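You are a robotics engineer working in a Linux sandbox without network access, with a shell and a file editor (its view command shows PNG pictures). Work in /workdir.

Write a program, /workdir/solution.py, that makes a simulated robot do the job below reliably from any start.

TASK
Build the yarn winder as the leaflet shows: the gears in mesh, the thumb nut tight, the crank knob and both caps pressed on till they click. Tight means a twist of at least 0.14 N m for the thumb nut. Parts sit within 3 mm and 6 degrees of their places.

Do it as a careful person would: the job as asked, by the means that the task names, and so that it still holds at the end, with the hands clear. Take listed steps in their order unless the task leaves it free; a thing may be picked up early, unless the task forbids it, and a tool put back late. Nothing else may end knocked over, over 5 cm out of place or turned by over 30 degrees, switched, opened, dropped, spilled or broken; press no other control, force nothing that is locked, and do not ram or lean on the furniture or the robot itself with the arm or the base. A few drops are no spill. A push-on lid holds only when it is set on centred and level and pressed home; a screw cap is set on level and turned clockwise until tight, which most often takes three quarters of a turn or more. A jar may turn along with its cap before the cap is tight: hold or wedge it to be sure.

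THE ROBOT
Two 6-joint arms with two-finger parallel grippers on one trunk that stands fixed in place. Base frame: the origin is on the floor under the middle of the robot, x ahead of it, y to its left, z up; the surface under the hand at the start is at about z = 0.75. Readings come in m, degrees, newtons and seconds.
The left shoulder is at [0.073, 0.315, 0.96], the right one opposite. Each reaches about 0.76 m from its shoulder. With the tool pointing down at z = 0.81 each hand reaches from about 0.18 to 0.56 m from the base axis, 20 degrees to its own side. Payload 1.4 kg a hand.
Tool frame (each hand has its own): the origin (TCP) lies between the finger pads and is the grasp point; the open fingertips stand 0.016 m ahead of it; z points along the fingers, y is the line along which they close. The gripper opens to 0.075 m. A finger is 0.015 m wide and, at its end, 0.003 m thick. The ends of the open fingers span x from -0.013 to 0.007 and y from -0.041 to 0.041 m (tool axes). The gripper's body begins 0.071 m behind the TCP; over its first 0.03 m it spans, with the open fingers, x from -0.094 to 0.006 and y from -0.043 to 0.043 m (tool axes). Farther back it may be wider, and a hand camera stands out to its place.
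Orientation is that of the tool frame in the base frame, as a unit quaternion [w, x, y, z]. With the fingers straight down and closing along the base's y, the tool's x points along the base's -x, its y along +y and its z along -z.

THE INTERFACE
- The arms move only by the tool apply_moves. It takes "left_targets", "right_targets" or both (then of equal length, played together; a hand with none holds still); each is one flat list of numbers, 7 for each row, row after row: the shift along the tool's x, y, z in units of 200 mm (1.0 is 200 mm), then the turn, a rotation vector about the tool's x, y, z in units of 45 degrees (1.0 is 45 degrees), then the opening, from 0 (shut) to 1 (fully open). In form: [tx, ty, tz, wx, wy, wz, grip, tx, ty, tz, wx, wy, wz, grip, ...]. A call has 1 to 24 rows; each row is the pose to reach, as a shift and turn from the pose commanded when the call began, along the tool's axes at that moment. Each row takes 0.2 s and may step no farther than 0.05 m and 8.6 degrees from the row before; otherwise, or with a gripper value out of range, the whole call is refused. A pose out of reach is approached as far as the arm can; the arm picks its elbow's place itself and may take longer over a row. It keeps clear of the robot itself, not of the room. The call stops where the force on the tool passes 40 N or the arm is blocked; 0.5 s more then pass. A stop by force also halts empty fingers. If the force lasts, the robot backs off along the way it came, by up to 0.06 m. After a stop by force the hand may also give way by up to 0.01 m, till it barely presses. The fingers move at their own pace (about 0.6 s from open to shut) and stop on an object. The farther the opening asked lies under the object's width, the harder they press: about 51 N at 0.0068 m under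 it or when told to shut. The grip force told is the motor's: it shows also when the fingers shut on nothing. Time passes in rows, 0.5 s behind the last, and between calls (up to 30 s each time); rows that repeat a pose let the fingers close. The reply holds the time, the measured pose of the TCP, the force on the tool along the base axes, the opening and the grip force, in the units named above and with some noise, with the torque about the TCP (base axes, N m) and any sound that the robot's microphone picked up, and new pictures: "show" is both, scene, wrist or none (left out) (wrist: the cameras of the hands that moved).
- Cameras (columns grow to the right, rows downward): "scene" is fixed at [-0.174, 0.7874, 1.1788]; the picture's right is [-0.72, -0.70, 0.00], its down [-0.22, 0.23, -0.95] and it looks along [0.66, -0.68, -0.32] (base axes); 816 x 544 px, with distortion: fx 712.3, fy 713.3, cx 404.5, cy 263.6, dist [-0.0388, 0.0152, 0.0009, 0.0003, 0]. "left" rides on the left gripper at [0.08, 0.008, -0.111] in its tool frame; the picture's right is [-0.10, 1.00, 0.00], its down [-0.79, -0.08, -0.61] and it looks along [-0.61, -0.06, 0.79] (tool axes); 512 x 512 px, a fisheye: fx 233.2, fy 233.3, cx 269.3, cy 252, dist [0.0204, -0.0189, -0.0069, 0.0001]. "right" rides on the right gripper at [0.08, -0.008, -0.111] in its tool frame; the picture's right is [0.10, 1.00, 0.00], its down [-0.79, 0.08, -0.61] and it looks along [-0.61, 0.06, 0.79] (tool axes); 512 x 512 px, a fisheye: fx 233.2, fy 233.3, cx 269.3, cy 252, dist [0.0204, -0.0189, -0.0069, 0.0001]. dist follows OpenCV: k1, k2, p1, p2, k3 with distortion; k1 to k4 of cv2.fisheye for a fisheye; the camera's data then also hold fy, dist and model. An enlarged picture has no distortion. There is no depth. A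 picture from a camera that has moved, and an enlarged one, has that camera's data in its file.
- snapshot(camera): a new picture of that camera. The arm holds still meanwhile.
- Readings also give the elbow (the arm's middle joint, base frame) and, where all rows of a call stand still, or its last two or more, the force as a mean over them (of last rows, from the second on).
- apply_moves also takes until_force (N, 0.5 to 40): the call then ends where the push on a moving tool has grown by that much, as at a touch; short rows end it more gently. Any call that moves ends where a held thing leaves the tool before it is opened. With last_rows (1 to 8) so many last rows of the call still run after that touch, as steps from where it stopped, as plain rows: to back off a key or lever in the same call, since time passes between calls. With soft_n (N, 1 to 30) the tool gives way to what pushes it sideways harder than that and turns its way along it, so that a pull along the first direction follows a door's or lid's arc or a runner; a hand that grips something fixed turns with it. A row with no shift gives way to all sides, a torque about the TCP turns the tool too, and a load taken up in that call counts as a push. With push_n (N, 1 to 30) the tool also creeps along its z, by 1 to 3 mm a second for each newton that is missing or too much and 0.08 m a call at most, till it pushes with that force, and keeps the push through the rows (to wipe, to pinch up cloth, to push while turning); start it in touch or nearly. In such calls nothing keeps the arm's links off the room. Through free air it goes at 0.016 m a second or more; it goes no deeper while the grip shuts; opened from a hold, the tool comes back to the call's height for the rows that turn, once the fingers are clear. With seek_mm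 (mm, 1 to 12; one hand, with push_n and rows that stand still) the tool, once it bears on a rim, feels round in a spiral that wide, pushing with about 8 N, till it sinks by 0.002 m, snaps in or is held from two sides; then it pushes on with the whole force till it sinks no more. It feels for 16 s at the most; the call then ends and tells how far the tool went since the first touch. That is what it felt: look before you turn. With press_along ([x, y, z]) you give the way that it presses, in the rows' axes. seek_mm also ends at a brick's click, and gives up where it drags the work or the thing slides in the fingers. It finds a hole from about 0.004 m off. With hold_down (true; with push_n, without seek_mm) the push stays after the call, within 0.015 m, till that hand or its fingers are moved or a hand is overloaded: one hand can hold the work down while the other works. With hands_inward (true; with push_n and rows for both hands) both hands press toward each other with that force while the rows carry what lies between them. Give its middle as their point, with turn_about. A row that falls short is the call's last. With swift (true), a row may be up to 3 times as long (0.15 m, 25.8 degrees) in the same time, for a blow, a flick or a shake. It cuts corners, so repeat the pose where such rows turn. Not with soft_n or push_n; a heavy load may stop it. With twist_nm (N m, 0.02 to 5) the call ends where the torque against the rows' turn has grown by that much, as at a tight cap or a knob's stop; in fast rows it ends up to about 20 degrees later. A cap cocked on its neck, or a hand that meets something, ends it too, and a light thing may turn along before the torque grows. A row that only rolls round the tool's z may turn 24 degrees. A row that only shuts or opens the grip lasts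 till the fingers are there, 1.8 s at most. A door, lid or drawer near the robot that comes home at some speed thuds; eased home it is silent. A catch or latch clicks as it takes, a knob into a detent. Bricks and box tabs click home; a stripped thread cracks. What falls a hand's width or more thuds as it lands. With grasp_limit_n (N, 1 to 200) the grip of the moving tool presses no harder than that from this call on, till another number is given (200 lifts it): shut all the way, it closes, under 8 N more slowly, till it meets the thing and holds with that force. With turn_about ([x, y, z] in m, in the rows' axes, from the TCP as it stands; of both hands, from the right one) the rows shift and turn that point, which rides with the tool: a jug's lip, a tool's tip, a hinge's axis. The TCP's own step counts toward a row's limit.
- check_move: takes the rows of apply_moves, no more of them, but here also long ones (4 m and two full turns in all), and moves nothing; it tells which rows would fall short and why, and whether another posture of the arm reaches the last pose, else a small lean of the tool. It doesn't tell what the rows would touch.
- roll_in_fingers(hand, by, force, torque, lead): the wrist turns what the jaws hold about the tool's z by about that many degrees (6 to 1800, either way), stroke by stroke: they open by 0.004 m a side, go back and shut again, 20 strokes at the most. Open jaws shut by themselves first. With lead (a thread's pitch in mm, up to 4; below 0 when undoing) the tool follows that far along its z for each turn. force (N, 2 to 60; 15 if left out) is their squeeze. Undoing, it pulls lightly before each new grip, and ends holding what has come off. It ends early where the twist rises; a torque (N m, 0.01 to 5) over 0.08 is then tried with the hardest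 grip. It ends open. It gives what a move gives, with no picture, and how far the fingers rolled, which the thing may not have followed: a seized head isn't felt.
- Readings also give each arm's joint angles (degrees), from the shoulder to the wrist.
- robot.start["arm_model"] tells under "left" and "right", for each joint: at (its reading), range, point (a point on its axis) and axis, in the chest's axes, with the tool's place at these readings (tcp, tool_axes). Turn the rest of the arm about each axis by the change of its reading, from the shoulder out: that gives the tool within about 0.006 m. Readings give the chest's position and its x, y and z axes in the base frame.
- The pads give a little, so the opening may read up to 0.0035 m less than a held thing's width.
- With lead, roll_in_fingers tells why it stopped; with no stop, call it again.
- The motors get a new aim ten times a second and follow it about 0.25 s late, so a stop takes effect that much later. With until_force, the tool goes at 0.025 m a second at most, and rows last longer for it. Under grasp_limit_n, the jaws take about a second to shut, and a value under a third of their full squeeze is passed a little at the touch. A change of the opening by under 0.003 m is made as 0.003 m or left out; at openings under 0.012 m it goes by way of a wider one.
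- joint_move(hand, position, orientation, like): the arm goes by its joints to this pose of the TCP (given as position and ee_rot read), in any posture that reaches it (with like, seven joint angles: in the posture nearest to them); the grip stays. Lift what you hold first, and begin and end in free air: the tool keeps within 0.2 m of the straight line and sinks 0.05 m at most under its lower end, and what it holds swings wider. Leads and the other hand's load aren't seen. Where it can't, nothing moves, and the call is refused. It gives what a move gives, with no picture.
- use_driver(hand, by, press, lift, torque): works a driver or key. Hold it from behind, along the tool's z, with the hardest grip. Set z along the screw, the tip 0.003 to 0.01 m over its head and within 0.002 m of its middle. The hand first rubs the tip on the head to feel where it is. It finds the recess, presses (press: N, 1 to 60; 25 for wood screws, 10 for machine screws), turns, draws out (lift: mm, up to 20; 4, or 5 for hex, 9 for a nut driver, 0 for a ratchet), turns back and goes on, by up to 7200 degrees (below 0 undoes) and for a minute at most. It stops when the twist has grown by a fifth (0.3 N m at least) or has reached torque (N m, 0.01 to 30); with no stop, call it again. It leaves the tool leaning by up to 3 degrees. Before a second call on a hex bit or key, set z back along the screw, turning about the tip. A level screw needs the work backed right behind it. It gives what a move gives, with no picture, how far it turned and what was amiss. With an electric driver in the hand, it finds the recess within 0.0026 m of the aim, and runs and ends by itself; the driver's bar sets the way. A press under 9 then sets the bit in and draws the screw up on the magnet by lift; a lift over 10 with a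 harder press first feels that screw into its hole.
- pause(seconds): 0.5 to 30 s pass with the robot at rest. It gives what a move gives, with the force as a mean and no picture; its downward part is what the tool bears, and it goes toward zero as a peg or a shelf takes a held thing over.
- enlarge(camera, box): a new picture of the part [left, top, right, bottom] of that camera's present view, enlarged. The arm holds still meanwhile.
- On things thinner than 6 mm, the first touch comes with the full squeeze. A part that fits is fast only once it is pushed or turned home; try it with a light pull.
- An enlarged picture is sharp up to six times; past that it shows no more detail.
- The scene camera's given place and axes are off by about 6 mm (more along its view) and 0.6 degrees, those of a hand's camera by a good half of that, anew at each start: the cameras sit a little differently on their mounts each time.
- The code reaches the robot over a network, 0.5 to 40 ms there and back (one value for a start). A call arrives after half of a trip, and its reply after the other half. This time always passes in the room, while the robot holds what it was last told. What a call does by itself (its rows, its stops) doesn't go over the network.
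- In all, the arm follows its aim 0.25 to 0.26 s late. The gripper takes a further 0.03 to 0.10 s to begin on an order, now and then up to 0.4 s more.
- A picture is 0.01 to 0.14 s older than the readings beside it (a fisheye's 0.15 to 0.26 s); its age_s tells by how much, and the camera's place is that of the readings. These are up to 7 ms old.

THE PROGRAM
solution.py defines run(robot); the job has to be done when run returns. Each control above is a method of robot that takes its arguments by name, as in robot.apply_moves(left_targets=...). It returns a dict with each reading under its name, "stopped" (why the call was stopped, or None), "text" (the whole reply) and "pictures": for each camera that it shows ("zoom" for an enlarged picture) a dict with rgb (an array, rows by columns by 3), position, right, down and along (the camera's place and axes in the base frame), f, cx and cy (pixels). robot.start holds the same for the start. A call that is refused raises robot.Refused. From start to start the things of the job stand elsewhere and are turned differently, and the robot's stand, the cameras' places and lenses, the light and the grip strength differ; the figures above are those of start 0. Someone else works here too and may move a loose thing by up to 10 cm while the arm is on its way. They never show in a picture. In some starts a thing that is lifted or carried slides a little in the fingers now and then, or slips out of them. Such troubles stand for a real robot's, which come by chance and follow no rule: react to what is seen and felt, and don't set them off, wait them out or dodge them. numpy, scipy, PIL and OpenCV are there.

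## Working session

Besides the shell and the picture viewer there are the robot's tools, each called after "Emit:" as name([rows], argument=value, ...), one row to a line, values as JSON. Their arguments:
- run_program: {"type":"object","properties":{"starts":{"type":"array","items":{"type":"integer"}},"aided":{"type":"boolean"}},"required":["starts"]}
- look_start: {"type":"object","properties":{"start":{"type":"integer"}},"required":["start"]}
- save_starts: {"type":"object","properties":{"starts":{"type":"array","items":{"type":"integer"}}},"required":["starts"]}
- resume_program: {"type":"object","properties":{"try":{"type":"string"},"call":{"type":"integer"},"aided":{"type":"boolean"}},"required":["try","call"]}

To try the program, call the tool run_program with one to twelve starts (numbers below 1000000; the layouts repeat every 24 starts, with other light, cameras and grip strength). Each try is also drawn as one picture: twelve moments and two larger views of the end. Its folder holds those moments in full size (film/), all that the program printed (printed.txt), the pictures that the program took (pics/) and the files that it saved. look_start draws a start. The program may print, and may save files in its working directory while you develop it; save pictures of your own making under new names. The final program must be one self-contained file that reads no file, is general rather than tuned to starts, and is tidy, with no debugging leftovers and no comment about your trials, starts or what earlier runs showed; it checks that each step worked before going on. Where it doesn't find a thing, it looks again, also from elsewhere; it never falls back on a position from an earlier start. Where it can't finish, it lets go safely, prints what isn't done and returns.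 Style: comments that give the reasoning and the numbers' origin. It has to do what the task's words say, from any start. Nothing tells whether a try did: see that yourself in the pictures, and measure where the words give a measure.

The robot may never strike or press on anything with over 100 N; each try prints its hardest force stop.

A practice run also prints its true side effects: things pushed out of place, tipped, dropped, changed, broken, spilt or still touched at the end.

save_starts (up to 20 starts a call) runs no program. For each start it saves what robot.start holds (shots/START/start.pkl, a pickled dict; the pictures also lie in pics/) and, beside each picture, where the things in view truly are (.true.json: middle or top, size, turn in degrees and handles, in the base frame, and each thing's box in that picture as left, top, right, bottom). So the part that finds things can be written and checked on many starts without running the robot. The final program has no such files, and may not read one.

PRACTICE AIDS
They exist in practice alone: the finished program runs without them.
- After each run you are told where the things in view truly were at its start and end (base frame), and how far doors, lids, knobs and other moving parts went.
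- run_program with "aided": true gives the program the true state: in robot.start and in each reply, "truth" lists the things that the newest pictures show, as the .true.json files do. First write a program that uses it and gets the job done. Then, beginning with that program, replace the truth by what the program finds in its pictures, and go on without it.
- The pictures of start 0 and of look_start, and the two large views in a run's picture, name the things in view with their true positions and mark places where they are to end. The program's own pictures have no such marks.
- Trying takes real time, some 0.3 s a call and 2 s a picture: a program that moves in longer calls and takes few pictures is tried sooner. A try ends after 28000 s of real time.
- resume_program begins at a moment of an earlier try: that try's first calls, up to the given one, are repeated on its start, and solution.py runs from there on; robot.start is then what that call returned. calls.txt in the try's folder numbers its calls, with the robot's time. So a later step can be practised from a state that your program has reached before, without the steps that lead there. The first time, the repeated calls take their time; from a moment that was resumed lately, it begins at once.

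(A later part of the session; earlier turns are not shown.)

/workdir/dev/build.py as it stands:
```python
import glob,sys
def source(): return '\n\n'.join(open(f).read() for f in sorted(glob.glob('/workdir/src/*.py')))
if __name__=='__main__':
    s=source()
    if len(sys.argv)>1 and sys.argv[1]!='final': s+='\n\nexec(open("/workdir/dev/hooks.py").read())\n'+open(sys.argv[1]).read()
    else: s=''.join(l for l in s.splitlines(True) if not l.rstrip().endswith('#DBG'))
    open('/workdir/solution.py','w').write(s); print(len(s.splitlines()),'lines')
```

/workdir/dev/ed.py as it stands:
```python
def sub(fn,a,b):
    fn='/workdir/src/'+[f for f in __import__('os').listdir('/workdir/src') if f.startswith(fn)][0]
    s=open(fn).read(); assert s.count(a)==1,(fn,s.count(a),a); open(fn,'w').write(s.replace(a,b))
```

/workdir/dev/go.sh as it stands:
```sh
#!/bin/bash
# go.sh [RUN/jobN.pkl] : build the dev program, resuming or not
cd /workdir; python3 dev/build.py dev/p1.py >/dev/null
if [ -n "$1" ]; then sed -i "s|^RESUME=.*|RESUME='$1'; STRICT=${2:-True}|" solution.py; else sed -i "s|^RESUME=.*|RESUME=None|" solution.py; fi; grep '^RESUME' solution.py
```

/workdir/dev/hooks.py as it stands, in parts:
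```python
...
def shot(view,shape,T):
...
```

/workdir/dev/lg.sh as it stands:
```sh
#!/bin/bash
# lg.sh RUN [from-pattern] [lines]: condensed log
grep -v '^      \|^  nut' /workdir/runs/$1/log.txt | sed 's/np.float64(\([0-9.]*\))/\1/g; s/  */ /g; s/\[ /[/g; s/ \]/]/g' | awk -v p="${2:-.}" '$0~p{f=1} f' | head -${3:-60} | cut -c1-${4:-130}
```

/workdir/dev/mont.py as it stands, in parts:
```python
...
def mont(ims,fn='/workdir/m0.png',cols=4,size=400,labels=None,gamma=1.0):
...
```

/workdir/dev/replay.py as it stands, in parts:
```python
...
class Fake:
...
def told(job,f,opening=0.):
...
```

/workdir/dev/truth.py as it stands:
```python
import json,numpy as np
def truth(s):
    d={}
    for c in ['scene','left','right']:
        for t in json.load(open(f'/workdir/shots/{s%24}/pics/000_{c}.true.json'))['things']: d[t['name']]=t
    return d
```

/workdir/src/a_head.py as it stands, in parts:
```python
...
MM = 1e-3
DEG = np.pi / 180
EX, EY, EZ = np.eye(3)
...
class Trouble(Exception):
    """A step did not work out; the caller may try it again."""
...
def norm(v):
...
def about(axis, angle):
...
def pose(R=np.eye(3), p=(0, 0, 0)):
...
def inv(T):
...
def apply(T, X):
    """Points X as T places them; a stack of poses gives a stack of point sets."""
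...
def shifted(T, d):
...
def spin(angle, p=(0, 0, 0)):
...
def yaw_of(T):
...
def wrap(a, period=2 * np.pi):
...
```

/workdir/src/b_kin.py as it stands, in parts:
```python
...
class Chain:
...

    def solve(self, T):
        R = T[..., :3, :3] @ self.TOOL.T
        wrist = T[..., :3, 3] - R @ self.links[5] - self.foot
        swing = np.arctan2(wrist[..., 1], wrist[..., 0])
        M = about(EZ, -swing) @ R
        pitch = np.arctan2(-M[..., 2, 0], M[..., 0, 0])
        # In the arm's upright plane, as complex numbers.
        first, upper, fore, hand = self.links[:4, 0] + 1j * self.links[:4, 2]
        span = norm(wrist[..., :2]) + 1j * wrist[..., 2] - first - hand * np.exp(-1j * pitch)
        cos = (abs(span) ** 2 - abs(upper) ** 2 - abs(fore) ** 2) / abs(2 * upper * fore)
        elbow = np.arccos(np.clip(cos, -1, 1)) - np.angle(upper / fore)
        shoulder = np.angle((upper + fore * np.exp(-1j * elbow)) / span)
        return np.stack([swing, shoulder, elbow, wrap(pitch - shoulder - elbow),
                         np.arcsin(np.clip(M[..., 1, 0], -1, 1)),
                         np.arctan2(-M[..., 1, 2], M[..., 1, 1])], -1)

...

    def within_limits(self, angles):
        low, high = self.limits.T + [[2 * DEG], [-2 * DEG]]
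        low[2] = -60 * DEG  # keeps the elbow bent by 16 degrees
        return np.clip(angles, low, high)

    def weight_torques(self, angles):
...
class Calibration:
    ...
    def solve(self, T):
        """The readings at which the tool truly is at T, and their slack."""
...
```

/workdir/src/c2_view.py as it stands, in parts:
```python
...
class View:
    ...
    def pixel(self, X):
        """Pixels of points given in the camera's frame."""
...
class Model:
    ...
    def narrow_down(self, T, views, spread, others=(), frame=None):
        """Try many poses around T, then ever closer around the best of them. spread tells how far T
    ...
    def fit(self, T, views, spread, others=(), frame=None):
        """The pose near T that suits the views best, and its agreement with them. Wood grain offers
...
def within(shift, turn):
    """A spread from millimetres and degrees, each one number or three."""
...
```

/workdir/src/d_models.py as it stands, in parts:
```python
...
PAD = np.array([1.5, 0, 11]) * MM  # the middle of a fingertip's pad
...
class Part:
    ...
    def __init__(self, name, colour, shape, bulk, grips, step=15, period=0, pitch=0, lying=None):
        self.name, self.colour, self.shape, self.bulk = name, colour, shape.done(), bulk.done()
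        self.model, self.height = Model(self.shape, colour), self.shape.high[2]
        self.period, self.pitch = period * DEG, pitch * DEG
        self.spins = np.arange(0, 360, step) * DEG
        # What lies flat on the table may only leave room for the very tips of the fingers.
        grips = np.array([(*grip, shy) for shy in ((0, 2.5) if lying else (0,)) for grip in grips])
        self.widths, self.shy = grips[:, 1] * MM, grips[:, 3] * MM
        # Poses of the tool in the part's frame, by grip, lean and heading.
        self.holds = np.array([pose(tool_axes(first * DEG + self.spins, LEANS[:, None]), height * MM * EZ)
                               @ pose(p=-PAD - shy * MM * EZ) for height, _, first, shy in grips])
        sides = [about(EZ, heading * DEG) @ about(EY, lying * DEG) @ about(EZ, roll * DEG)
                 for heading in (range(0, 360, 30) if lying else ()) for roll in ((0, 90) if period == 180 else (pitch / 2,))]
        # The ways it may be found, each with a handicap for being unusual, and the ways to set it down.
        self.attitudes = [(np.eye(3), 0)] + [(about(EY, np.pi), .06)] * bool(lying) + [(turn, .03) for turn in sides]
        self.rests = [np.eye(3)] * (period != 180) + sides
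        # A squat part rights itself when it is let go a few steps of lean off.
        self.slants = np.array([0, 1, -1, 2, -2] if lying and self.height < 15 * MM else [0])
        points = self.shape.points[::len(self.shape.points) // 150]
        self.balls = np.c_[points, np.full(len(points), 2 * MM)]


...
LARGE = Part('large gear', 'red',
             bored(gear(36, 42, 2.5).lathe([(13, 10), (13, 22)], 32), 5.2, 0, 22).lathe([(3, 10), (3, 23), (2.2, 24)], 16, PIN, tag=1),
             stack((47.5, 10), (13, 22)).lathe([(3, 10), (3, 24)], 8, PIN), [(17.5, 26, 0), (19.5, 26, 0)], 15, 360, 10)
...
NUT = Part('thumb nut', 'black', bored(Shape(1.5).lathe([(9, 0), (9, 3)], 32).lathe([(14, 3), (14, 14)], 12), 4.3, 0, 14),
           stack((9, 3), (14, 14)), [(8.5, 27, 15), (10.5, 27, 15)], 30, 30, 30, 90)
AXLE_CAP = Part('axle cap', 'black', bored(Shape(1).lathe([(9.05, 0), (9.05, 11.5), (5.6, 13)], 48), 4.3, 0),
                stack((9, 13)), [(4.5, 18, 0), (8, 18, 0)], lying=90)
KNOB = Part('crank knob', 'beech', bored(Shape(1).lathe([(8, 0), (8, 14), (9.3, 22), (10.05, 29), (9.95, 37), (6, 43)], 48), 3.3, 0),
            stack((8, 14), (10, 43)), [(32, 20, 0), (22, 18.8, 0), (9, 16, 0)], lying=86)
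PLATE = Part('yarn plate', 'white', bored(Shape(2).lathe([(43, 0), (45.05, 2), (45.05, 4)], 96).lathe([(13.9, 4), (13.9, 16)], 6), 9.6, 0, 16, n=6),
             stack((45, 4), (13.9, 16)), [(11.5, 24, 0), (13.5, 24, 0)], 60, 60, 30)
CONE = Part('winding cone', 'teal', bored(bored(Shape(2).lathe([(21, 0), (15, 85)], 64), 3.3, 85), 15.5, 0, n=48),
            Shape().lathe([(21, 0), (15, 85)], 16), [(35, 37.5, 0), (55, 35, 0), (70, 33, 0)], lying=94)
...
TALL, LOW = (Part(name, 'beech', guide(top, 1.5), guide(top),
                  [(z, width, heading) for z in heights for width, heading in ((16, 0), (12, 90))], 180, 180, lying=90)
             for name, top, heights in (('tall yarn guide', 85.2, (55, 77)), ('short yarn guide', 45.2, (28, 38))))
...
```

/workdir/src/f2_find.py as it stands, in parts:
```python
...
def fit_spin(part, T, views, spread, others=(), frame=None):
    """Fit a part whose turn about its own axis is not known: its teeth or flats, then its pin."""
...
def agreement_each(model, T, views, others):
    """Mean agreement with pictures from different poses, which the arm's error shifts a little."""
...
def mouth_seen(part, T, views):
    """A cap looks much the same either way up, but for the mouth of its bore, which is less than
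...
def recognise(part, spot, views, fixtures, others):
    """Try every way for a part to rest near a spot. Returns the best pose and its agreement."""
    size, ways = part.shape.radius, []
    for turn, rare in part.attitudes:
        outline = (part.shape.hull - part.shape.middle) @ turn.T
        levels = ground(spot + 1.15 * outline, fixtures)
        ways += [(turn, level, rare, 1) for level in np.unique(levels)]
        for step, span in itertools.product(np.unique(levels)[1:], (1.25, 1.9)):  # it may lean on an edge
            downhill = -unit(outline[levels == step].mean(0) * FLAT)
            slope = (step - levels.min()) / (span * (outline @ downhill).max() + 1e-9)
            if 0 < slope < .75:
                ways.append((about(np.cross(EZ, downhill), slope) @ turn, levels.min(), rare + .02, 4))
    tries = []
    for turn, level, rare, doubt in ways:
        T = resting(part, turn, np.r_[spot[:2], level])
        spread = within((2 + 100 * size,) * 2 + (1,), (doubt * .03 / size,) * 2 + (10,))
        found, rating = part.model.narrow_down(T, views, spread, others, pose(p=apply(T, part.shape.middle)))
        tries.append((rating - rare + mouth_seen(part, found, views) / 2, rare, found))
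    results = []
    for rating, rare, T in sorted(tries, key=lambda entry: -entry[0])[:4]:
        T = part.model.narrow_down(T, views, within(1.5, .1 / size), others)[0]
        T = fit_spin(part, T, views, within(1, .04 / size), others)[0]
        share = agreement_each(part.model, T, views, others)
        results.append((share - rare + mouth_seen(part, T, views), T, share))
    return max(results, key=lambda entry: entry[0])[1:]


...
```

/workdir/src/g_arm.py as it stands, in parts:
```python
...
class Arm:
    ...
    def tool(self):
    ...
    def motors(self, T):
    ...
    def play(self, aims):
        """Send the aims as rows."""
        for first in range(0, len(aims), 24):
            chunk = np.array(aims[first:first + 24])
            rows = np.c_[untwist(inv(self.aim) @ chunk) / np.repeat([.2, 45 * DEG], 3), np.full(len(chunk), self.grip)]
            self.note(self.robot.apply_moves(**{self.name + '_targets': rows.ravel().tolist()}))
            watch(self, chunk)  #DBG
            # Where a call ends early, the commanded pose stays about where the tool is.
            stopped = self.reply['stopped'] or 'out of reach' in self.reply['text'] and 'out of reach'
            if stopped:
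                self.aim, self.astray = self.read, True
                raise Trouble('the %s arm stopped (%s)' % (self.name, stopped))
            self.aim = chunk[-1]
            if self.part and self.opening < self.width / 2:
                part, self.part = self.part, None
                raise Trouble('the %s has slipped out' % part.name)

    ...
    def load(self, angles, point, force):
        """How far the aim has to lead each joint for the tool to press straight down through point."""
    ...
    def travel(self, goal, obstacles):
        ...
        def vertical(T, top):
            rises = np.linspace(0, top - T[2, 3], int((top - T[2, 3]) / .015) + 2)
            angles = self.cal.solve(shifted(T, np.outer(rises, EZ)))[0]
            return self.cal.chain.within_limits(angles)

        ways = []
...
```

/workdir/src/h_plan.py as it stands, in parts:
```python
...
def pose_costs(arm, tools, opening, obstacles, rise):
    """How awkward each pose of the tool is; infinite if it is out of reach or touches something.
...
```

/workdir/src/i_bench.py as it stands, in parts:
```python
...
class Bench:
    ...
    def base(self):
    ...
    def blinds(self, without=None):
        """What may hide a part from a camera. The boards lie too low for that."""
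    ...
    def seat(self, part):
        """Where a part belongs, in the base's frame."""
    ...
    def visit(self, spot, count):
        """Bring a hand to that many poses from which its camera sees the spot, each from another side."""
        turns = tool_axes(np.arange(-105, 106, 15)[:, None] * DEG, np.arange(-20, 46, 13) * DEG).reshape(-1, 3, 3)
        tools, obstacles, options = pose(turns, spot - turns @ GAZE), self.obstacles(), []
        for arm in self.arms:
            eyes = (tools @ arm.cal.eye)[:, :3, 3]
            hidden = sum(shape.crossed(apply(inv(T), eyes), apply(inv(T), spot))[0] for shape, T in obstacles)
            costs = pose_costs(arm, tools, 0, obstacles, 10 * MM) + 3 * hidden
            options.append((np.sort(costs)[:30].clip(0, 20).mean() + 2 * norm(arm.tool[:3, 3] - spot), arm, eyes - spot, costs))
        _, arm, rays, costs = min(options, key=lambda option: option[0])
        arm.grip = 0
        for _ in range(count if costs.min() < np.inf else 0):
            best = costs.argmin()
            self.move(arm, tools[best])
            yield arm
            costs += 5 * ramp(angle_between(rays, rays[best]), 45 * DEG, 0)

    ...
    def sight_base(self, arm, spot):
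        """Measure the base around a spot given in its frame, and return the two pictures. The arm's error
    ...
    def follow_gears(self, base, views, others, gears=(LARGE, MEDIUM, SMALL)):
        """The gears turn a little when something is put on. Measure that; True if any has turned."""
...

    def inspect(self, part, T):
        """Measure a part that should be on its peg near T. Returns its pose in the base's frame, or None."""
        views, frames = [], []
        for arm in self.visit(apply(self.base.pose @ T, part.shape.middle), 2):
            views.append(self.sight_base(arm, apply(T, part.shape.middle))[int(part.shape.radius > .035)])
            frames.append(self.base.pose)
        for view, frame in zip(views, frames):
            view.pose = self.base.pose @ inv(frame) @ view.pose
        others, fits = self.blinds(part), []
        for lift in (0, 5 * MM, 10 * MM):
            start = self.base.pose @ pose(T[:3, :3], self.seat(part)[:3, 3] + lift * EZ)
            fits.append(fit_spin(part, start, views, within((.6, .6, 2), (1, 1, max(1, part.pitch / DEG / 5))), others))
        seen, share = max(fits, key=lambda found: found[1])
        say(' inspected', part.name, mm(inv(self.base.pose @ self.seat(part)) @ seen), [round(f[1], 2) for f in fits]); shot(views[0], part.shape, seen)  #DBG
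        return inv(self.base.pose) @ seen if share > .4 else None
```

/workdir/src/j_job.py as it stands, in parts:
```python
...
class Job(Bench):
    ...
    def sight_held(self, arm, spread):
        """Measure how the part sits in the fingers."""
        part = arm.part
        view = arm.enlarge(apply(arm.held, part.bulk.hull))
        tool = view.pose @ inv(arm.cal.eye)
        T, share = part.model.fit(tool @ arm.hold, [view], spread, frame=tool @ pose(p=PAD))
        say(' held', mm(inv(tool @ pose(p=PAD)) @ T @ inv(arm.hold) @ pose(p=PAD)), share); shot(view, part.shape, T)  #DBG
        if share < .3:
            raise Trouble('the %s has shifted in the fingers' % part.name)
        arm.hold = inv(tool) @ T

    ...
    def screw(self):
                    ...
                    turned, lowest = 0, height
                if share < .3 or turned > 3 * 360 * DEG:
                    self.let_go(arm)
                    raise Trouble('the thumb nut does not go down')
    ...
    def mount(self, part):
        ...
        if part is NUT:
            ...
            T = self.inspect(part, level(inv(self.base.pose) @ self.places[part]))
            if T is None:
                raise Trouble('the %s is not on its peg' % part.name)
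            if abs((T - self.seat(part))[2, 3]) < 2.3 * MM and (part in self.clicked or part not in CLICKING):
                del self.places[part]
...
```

```bash
cd /workdir
for s in 10 11 12 15 17 18; do grep -B1 "out of reach" runs/040_start$s/calls.log | sed 's/left hand out of reach, approached as far as the arm can//; s/right hand out of reach, approached as far as the arm can//; s/  */ /g' | cut -c1-230 | head -5; done
```

```text
732 left rows 10 lag [-0. 0.28 0.3 -0.23 0.2 0.53] at [ 5.18 22.04 -11.22 60.9 1.38 -7.98] xyz [463.3 334.5 975.6] slack 10 
734 left rows 12 lag [ 1.84 -0.06 -3.05 -1.07 -0.41 1.99] at [-10.07 22.05 -11.88 87.39 15.99 -16.24] xyz [358.9 281.4 990.7] slack -4 : row 6 (row 6: joint 4 at its end (1 is at the shoulder); short by 0.016 m and 4.0 degrees)
674 right rows 10 lag [-0.18 0.58 -0.45 0.64 0.47 -0.01] at [ -4.24 22.55 -12.5 59.37 -4.06 9.27] xyz [ 475.3 -335.5 980. ] slack 12 
676 right rows 12 lag [-1.15 0.43 -3.25 1.29 1.49 -1.16] at [ 11.85 22.72 -12.7 87.48 -18.2 17.82] xyz [ 362.9 -276.4 991.4] slack -1 : row 6 (row 6: joint 4 at its end (1 is at the shoulder); short by 0.007 m and 2.0 degrees)
621 left rows 10 lag [-0.2 1.13 -1.76 1.25 0.22 -0.57] at [ 4.33 22.69 -12.8 61.61 2.4 -6.22] xyz [467.1 333. 978.8] slack 11 
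623 left rows 12 lag [ 1.42 0.62 -4.25 -0.49 -0.73 1.13] at [-11.21 23.08 -13.23 87.67 16.25 -14.49] xyz [363.3 276.6 990.9] slack -3 : row 6 (row 6: joint 4 at its end (1 is at the shoulder); short by 0.017 m and 4.0 degrees)
809 left rows 10 lag [-0.5 1.88 -1.85 0.5 0.38 -0.44] at [ 4.04 23.14 -12.73 60.01 3.11 -8.59] xyz [473.8 331.6 976.4] slack 12 
811 left rows 12 lag [ 0.48 1.61 -4.79 0.29 -0.34 0.66] at [-12.11 23.41 -13.24 87.33 17.47 -17.33] xyz [365.1 272.7 989. ] slack -2 : row 6 (row 6: joint 4 at its end (1 is at the shoulder); short by 0.01 m and 3.0 degrees)
222 left rows 10 lag [-0.17 0.35 -0.25 0.34 0.25 -0.35] at [ 3.58 21.07 -10.34 59.51 2.95 -5.81] xyz [465.8 329.3 978.7] slack 12 
224 left rows 12 lag [ 0.01 0.16 -2.5 0.71 0.12 -0.02] at [-13.47 21.61 -10.4 87.52 17.53 -15.4 ] xyz [352.5 269.8 989.7] slack -2 : row 6 (row 6: joint 4 at its end (1 is at the shoulder); short by 0.007 m and 2.0 degrees)
--
832 left rows 10 lag [-0.08 0.49 -0.6 0.56 0.26 -0.49] at [ 3.67 21.21 -10.7 59.73 2.96 -5.95] xyz [466.3 329.9 979.4] slack 12 
834 left rows 12 lag [ 0.43 0.71 -3.37 0.76 0.11 0.44] at [-13.04 22.16 -11.27 87.56 17.52 -14.93] xyz [356. 271.5 989.9] slack -2 : row 6 (row 6: joint 4 at its end (1 is at the shoulder); short by 0.01 m and 3.0 degrees)
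612 left rows 4 lag [-0.06 -2.16 4.27 -3.86 0.12 -0.14] at [-35.98 61.72 -61.78 87.14 -0.37 91.65] xyz [498.7 34.7 905. ] slack -3 
613 left rows 5 lag [ -0.17 -4.78 15.25 -10.76 0.01 -0.2 ] at [-36.02 60.41 -60.46 87.39 -0.36 91.61] xyz [495.3 36.8 910.2] slack -10 : row 2 (row 2: joint 4 at its end (1 is at the shoulder); short by 0.011 m and 0.0 degrees)
614 left rows 4 lag [ 0. -0.47 1.44 -1.07 -0.05 0. ] at [-36.01 59.94 -59.03 86.32 -0.42 91.62] xyz [495.5 36.5 907.9] slack 1 
615 left rows 5 lag [ -0.07 -6.95 18.66 -11.38 0.07 0.05] at [-35.96 57.82 -57.07 87.36 -0.35 91.83] xyz [488.8 42.2 916.9] slack -11 : row 2 (row 2: joint 4 at its end (1 is at the shoulder); short by 0.01 m and 0.0 degrees)
--
```

```bash
cd /workdir && dev/lg.sh 040_start12 'checkpoint.*axle' 26; dev/lg.sh 040_start16 'grasp large' 18; tail -3 runs/040_start16/calls.log;  tail -2 runs/040_start14/calls.log
```

```text
[checkpoint 585 axle cap 1128 s]
grasp crank knob left 0 70.0 2.77
 lies [-0.5 1.35 -1.81 -0.16 -0.01 0.18] 0.86
 gripped [-0.29 0.12 -0.48] 18.6 20.0
 held [-0.22 -0.19 0.27 0.07 0.51 -0.16] 0.83
 held [-0.19 -0.08 0.21 0.08 -0.19 -0.22] 0.71
 gear large gear [-0.14 -0.02 0.06 -0.11 0.01 -0.16] 0.81
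 gear medium gear [0.02 -0.03 -0.13 -0. 0.01 0.06] 0.5
 gear small gear [0.1 -0.01 0.35 0. 0.01 0.19] 0.71
 base [-0.56 3.22 2.17] [-0.02 -0.05 0.38] 0.67
 mate [-0.07 -0.05 0.05 -0.11 0.01 0.01] 0.81
 held [-0.11 0.03 0.13 0.03 -0.25 -0.09] 0.74
 base [0.15 0.1 0.14] [-0.01 -0.05 0.15] 0.71
 mate [-0.04 -0.01 0.03 -0.1 0.01 -0.06] 0.8
 peck along/side/z [3.75 6.27 -10.3] [-0. 3.] 2.5 
 lower 0.0 3.5 [-0.4 -1.11 0.16 0.36 0.57 -0.45] 
 pulse 8 [0.55 -1.68 0.53 0.08 0.14 0.15] 
 pulse 12 [0.62 -1.87 -0.67 -0.22 0.32 0.06] heard: snap
 lower 0.0 0 [0.9 -2.15 0.29 -0.2 0.06 0.12] 
 gear large gear [-0.52 0.42 0.3 -0.09 0.01 2.94] 0.79
 gear medium gear [-0.04 0.65 0.07 0.01 0. -6.56] 0.57
 gear small gear [-0.79 -0.06 0.01 0.01 0.01 1.18] 0.37
 gear large gear [0.02 0.12 0.34 -0.08 -0.03 0.01] 0.81
 gear medium gear [-0.11 0.13 0.09 0.01 0. -0.17] 0.59
 gear small gear [-0.71 -0.17 0.12 -0.01 0.03 3.9] 0.64
 base [0.13 -0.63 -3.53] [-0.06 -0.07 -0.36] 0.66
grasp large gear left 1 40.0 2.54
 lies [0.89 -0.97 0.28 -0.02 -0.37 -0.1] 0.87
 gripped [0.14 -0.17 0.22] 24.4 26.0
 held [0.34 0.02 -0.01 -0.38 0.04 -0.1] 0.88
 held [0.04 0.01 0.14 0.09 0.21 -0.03] 0.82
 base [-0.65 1.73 0.4] [-0.04 0. -0.12] 0.77
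 held [0.02 0.01 -0.03 -0.03 -0.01 -0.01] 0.82
 base [-0.08 0.27 0.16] [-0.02 0.04 -0.07] 0.77
 held [-0.01 0.01 -0.06 -0. -0.12 -0.] 0.81
 base [0.05 -0.28 0.32] [-0.02 0.01 -0.08] 0.78
 peck along/side/z [0.43 3.18 -1.92] [-0. 3.] 2.5 
 peck along/side/z [1.54 -0.65 -14.12] [-1.25 -0.05] 2.5 
 lower 0.0 3.5 [1.92 1.15 -2.73 -0.07 -0.02 -0.4] 
 lower 0.0 0 [0.5 1.03 -1.1 0.06 -0.07 -0.04] 
While fitting the large gear: no clear way for the left arm.
While withdrawing the left hand: no clear way for the left arm.
While withdrawing the left hand: no clear way for the left arm.
While withdrawing the left hand: no clear way for the left arm.
184 left rows 5 lag [-0.1  -1.2   1.87 -1.19  0.14 -0.21] at [-37.83  63.67 -59.65  47.54  -8.69   3.17] xyz [535.2 -97.8 905.4] slack 0 
185 left rows 4 lag [-0.12 -0.19 -0.04 -0.16  0.14 -0.26] at [-37.84  64.69 -61.56  48.56  -8.69   3.12] xyz [535.7 -98.5 904.8] slack 0 
186 left rows 5 lag [-0.1  -4.24  9.72 -5.12  0.08 -0.02] at [-37.77  64.07 -66.15  54.67  -8.77   3.27] xyz [528.4 -91.9 928. ] slack -7 
221 left rows 4 lag [ -0.09  -5.19  11.3  -10.27  -0.06  -0.14] at [-19.31  65.87 -64.89  83.21 -23.46 -82.98] xyz [518.2  26.9 914.9] slack -7 
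222 left rows 5 lag [ -0.26  -4.56   8.71 -10.14   0.1   -0.13] at [-19.42  63.38 -67.49  82.89 -23.38 -82.93] xyz [526.   23.3 949.2] slack -7 
```

```bash
cd /workdir && grep -n "^screw\|^  nut\|While" runs/040_start15/log.txt | sed 's/  */ /g' | cut -c1-140 | head -32; grep -B12 -m1 "does not go down" runs/040_start15/log.txt | head -10 | cut -c1-80;  grep -B6 "force on the tool" runs/040_start15/log.txt | cut -c1-150 | head -7; dev/lg.sh 040_start18 'checkpoint.*thumb' 22
```

```text
88:screw left 10.0 150.0
90: nut 0 0.0 -1.72 [ 0.3 0.09 -3.53 -0.12 -0.07 -0.4 ] 0.88 0.0
226: nut 3 447.03 0.0 [ 0.38 -0.1 -2.88 0.12 0.31 -14.03] 0.71 0.58
359: nut 6 894.84 0.0 [ 0.37 -0.08 -2.79 0.14 0.28 0.53] 0.68 0.42
497: nut 9 1343.03 0.0 [ 0.25 -0.09 -2.13 0.08 0.18 -0.31] 0.35 0.98
498:While fitting the thumb nut: the thumb nut does not go down.
500:While fitting the thumb nut: the left arm stopped (out of reach).
520:screw left 10.0 150.0
525: nut 0 0.0 -3.4 [ 0.17 0.2 -3.73 -0.11 -0.15 -11.57] 0.82 0.0
528:While fitting the thumb nut: the left arm stopped (stopped in row 2 (left hand): the force on the tool passed its limit at 40 N (the rea
      141.17 0.97 
      144.2 0.8 
      147.41 0.75 
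      150.66 0.98 
 gear large gear [-0.02 -0.88  0.72 -0.02 -0.07  1.61] 0.83
 gear medium gear [-0.15  0.98 -0.02 -0.01  0.01 -7.67] 0.7
 gear small gear [ 0.08  0.18 -0.02  0.01 -0.    7.62] 0.56
 gear large gear [-0.27 -0.42  0.59 -0.01 -0.07  0.82] 0.82
 gear medium gear [-0.34  0.72  0.16 -0.02 -0.01  0.75] 0.78
 gear small gear [-0.44 -0.22 -0.07 -0.01  0.02 -6.  ] 0.69
 gear large gear [-0.17 -0.01  0.2   0.   -0.03  0.11] 0.84
 gear medium gear [-0.02  0.41  0.1  -0.01 -0.01  0.14] 0.83
 gear small gear [ 0.09 -0.02  0.04  0.   -0.01  0.08] 0.78
 base [-1.29  0.09 -0.28] [ 0.04 -0.08  0.04] 0.69
  nut 0 0.0 -3.4 [  0.17   0.2   -3.73  -0.11  -0.15 -11.57] 0.82 0.0
      4.0 0.29 
  ! 981 left stopped in row 2 (left hand): the force on the tool passed its limit at 40 N (the readings are from after the stop); the commanded pose i
[checkpoint 585 thumb nut 1121 s]
grasp axle cap left 1 0.0 2.22
 lies [-1.15 -0.62 0.21 -0.09 0.03 0.02] 0.92
 gripped [0.24 0.78 -0.46] 16.8 18.0
 held [0.15 -0.09 -0.36 0.02 0.28 -0.] 0.91
 held [-0.1 0.03 0.56 -0.02 1.14 0.] 0.68
 gear large gear [-0.12 -0.05 -0.03 0. 0.02 -0.17] 0.84
 gear medium gear [-0.13 0.06 0.27 0.02 -0.01 0.58] 0.83
 gear small gear [0.02 0.18 -0.08 -0.05 0.05 -2.17] 0.84
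 base [-0.25 3.6 -0.55] [0.07 0.06 0.22] 0.67
 peck along/side/z [0.19 3.05 -0.7] [0. 3.] 2.5 
 peck along/side/z [-0.83 -0.52 -7.1] [-0.35 0.01] 2.5 
 lower 0.0 3.5 [0.52 0.32 -0.4 -0.03 -0.07 -0.18] 
 pulse 8 [0.11 0.42 -0.32 -0.16 0.04 -0.18] 
 pulse 12 [0.12 0.31 -0.31 -0.06 0.16 -0.08] 
 pulse 16 [-0.44 0.66 0.27 0.04 0.29 -0.08] 
 pulse 20 [-0.3 0.08 -1.62 -0.18 0.26 -0.08] heard: snap
 lower 0.0 0 [-0.68 -0.03 -0.63 -0.31 0.37 -0.09] 
While fitting the axle cap: no clear way for the left arm.
While withdrawing the left hand: no clear way for the left arm.
 ! 613 left left hand out of reach, approached as far as the arm can: row 2 (row 2: joint 4 at its end (1 is at the shoulder); sho
While withdrawing the left hand: the left arm stopped (out of reach).
```

```bash
cd /workdir && dev/lg.sh 040_start15 'checkpoint.*small' 22; grep "found thumb" runs/040_start15/log.txt; python3 - <<'E'
import sys,glob; sys.path.insert(0,'dev')
from mont import mont
from truth import truth
print([(n,truth(n)['thumb nut']['tilt']) for n in range(24) if truth(n)['thumb nut']['tilt']>1])
L=open('runs/040_start15/log.txt').read().split('\n'); k=0
for l in L:
    if l.startswith('grasp thumb'): break
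    k+=l.startswith((' lies',' held',' base',' inspected','  nut'))
o=sorted(glob.glob('runs/040_start15/ov/*.jpg'))
mont([o[k],o[k+1],o[k+2],o[k+5]],cols=4,size=400)
E
```

```text
[checkpoint 299 small gear 638 s]
grasp thumb nut left 0 -110.0 7.61
 lies [-0.2 -0.36 2.76 -0.07 0.03 0.08] 0.64
 gripped [1.48 0.98 1.2] 26.2 27.0
 held [-1.3 0.03 -0.7 0.03 -1.57 -0.07] 0.48
 via [0.37 0.26 0.76] [-0.87 -0.5 -0.] 0.97
 set down [0.38 -0.95 -0.75 0.15 0.12 0.24]
found thumb nut 0.7 
grasp thumb nut left 1 -40.0 1.87
 lies [-0.05 -1.39 0.44 0.03 0.03 0.75] 0.71
 gripped [1.58 -0.64 2.87] 26.1 27.0
 held [-0.64 0.03 0.58 -0.04 -0.09 0.08] 0.76
 held [0.25 0.03 -0.05 0.01 0.71 0.04] 0.79
 base [-2.03 1. 0.38] [0.01 0.02 0.4] 0.8
 peck along/side/z [0.69 3.78 -2.71] [-0. 3.] 2.5 
 peck along/side/z [0.03 -0.07 -4.1] [-0.5 0.03] 2.5 
 peck along/side/z [0.39 -0.07 -6.24] [-1. 0.05] 2.5 
 lower 7.0 3.5 [0.12 -0.24 -3.1 -1.03 -0.26 -0.5] 
 lower 0.0 0 [-0.71 0.54 -1.72 -0.54 -0.12 -0.35] 
screw left 10.0 150.0
 base [1.23 -0.58 -0.93] [0.03 -0.07 -0.39] 0.71
 gear large gear [0.13 -0.22 -0.5 0.01 0.05 -4.97] 0.81
found thumb nut 0.52 
found thumb nut 0.7 
[(5, 40), (9, 30), (15, 41)]
```

View /workdir/m0.png

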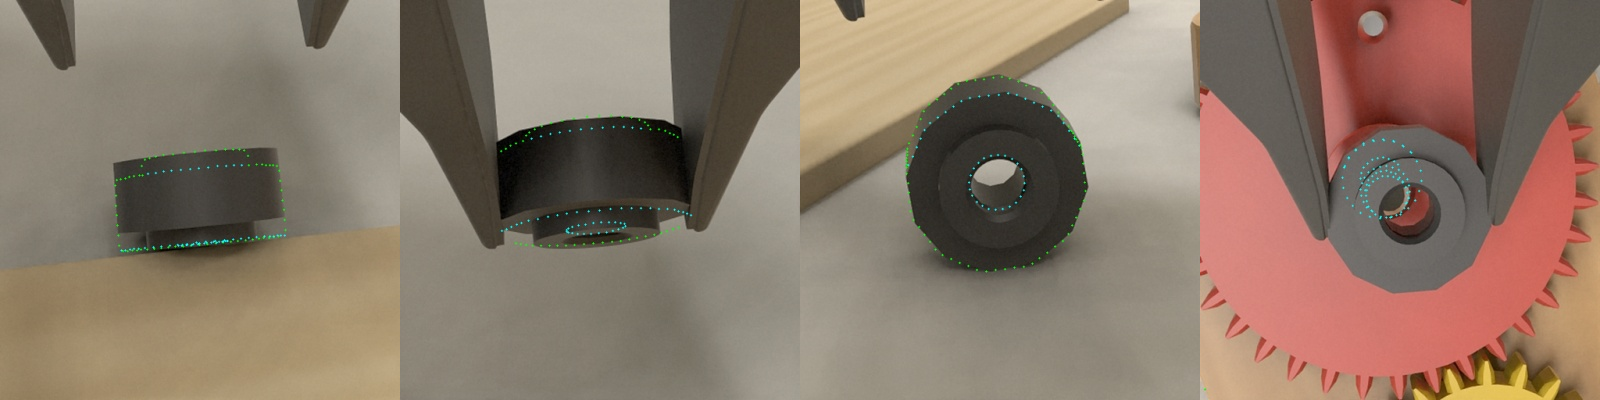

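```bash
cd /workdir && cp -r src bak/src_c8a && cat > dev/t.py <<'E'
exec(open('/workdir/dev/ed.py').read())
# --- reach
sub('b',"""    def solve(self, T):
        R = T[..., :3, :3] @ self.TOOL.T
""","""    def solve(self, T, bend=None):
        \"\"\"The angles for a pose. With bend, the hand is drawn in level until the elbow is bent that much.\"\"\"
        R = T[..., :3, :3] @ self.TOOL.T
""")
sub('b',"""        cos = (abs(span) ** 2""","""        if bend:
            longest = abs(abs(upper) + abs(fore) * np.exp(1j * bend))
            span = np.minimum(span.real, np.sqrt((longest ** 2 - span.imag ** 2).clip(0))) + 1j * span.imag
        cos = (abs(span) ** 2""")
sub('b',"""    def within_limits(self, angles):
        low, high = self.limits.T + [[2 * DEG], [-2 * DEG]]
        low[2] = -60 * DEG  # keeps the elbow bent by 16 degrees
        return np.clip(angles, low, high)
""","""    def nearest(self, T, margin, bend):
        \"\"\"The angles for a pose, or for one close to it that keeps the margin from each limit.\"\"\"
        return np.clip(self.solve(T, bend), self.limits[:, 0] + margin, self.limits[:, 1] - margin)
""")
sub('g',"""        \"\"\"Send the aims as rows.\"\"\"
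""","""        \"\"\"Send the aims as rows. A row that fell short would end the call, so each is kept within reach.\"\"\"
        aims = self.cal.chain.tool(self.cal.chain.nearest(np.array(aims), .7 * DEG, 8 * DEG))
""")
sub('g',"            chunk = np.array(aims[first:first + 24])\n","            chunk = aims[first:first + 24]\n")
sub('g',"""            angles = self.cal.solve(shifted(T, np.outer(rises, EZ)))[0]
            return self.cal.chain.within_limits(angles)
""","""            return self.cal.chain.nearest(shifted(self.motors(T), np.outer(rises, EZ)), 1 * DEG, 14 * DEG)
""")
sub('i',"pose_costs(arm, tools, 0, obstacles, 10 * MM) + 3 * hidden","pose_costs(arm, tools, 0, obstacles, 20 * MM) + 3 * hidden")
# --- either way up
sub('d',"""        points = self.shape.points[::""","""        self.flip = pose(about(EY, np.pi), self.height * EZ) if len(self.slants) > 1 else None  # it looks much the same so
        points = self.shape.points[::""")
sub('f2',"""    results = []
    for rating, rare, T in sorted(tries, key=lambda entry: -entry[0])[:4]:
        T = part.model.narrow_down(T, views, within(1.5, .1 / size), others)[0]
        T = fit_spin(part, T, views, within(1, .04 / size), others)[0]
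        share = agreement_each(part.model, T, views, others)
        results.append((share - rare + mouth_seen(part, T, views), T, share))
    return max(results, key=lambda entry: entry[0])[1:]
""","""
    def closer(T, rare):
        T = part.model.narrow_down(T, views, within(1.5, .1 / size), others)[0]
        T = fit_spin(part, T, views, within(1, .04 / size), others)[0]
        share = agreement_each(part.model, T, views, others)
        return share - rare + mouth_seen(part, T, views), rare, T, share

    results = sorted((closer(T, rare) for _, rare, T in sorted(tries, key=lambda entry: -entry[0])[:4]), key=lambda entry: -entry[0])
    if part.flip is not None:
        results += [closer(T @ part.flip, rare + .06 * round(T[2, 2])) for _, rare, T, _ in results[:2]]
    return max(results, key=lambda entry: entry[0])[2:]
""")
sub('j',"""        say(' held', mm(""","""        if part.flip is not None:
            flipped, better = part.model.fit(T @ part.flip, [view], spread, frame=tool @ pose(p=PAD))
            if better > .4: say(' flipped?', share, better)  #DBG
            if better > share + .15:
                arm.hold = inv(tool) @ flipped
                raise Trouble('the %s is the other way up' % part.name)
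        say(' held', mm(""")
# --- knob
a=open('src/i_bench.py').read(); i=a.index('    def inspect')
sub('i',a[i:],'''    def inspect(self, part, T):
        """Measure a part that should be on its peg near T. Returns its pose in the base's frame, or None."""
        views, frames = [], []
        for arm in self.visit(apply(self.base.pose @ T, part.shape.middle), 2):
            views.append(self.sight_base(arm, apply(T, part.shape.middle))[part in (LARGE, KNOB, PLATE, CONE, TALL, LOW)])
            frames.append(self.base.pose)
        for view, frame in zip(views, frames):
            view.pose = self.base.pose @ inv(frame) @ view.pose
        if part is KNOB:
            self.follow_knob(views)
        others, fits = self.blinds(part), []
        for lift, turn in itertools.product((0, 5 * MM, 10 * MM), [pose()] + [part.flip] * (part is NUT)):
            start = self.base.pose @ pose(T[:3, :3], self.seat(part)[:3, 3] + lift * EZ) @ turn
            fits.append(fit_spin(part, start, views, within((.6, .6, 2), (1, 1, max(1, part.pitch / DEG / 5))), others))
        seen, share = max(fits, key=lambda found: found[1])
        say(' inspected', part.name, mm(inv(self.base.pose @ self.seat(part)) @ seen), [round(f[1], 2) for f in fits]); shot(views[0], part.shape, seen)  #DBG
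        return inv(self.base.pose) @ seen if share > .35 else None

    def follow_knob(self, views):
        """Putting the knob on may turn the large gear by whole teeth, which only the knob's place shows."""
        gears, others = self.mounted[LARGE] @ spin(np.arange(36) * LARGE.pitch), self.blinds(KNOB)
        starts = self.base.pose @ gears @ inv(self.mounted[LARGE]) @ self.seat(KNOB)
        tries = sorted((KNOB.model.narrow_down(T, views, within((.6, 2, 2), 1), others) for T in starts), key=lambda found: -found[1])
        T, share = max((KNOB.model.fit(T, views, within(1, 1), others) for T, _ in tries[:4]), key=lambda found: found[1])
        if share > .35:
            x, y = (inv(self.base.pose) @ T - self.mounted[LARGE])[:2, 3]
            say(' knob turned', wrap(np.arctan2(y, x) - yaw_of(self.mounted[LARGE])) / DEG, share)  #DBG
            self.mounted[LARGE] = spin(np.arctan2(y, x), self.mounted[LARGE][:3, 3])
''')
sub('j',"""            if T is None:
                raise Trouble('the %s is not on its peg' % part.name)
""","""            if T is None or T[2, 2] < 0:
                raise Trouble('the %s is not on its peg the right way' % part.name)
""")
sub('j',"""                if share < .3 or turned > 3 * 360 * DEG:
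""","""                if share < .3 or height < -2.2 * MM or turned > 3 * 360 * DEG:
""")
E
python3 dev/t.py; cat > dev/t.py <<'E'
exec(open('/workdir/dev/replay.py').read())
job=load('runs/040_start15/job299.pkl',Fake(15))
T=job.places[NUT]; print(mm(T))
Z=[]
for f in sorted(glob.glob('runs/040_start15/pics/*zoom.png'))[:60]:
    v=told(job,f); u=v.pixel(apply(inv(v.pose),T[:3,3]))
    if norm(u-256)<130 and norm(v.pose[:3,3]-T[:3,3])<.35: Z.append(v); print(f[-12:],u)
t0=time.time(); R,sh=recognise(NUT,apply(T,NUT.shape.middle),Z[:3],job.fixtures,job.blinds(NUT)); print(mm(R),sh,R[2,2],time.time()-t0)
job=load('runs/040_start12/job585.pkl',Fake(12)); job.mounted[AXLE_CAP]
ch=job.arms[0].cal.chain
q=np.array([-37.77,64.07,-66.15,54.67,-8.77,3.27])*DEG
for r in (0,.05,.1,.2): a=ch.nearest(shifted(ch.tool(q),r*EZ),DEG,14*DEG); print(a/DEG,ch.tool(a)[:3,3])
E
OMP_NUM_THREADS=1 python3 dev/t.py
```

```text
[ 360.97  518.6   768.79   -4.22 -166.59   66.52]
169_zoom.png [273.79 308.36]
172_zoom.png [268.01 317.98]
175_zoom.png [270.78 303.42]
[359.99 508.12 756.35 -38.23  -0.88  -0.63] 0.6676627519894982 0.7854779462185062 3.647859811782837
[-37.77  62.08 -62.25  52.75  -8.77   3.27] [ 0.53 -0.09  0.93]
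[-37.77  55.96 -62.25  58.88  -8.77   3.27] [ 0.51 -0.08  0.98]
[-37.77  49.47 -62.25  65.37  -8.77   3.27] [ 0.49 -0.06  1.03]
[-37.77  34.58 -62.25  80.26  -8.77   3.27] [ 0.42 -0.01  1.13]
```

```bash
cd /workdir && cat > dev/t.py <<'E'
exec(open('/workdir/dev/ed.py').read())
sub('i',"[part in (LARGE, KNOB, PLATE, CONE, TALL, LOW)])","[part is KNOB or bool(part.shape.radius > .035)])")
E
python3 dev/t.py; dev/go.sh
```

```text
RESUME=None
```

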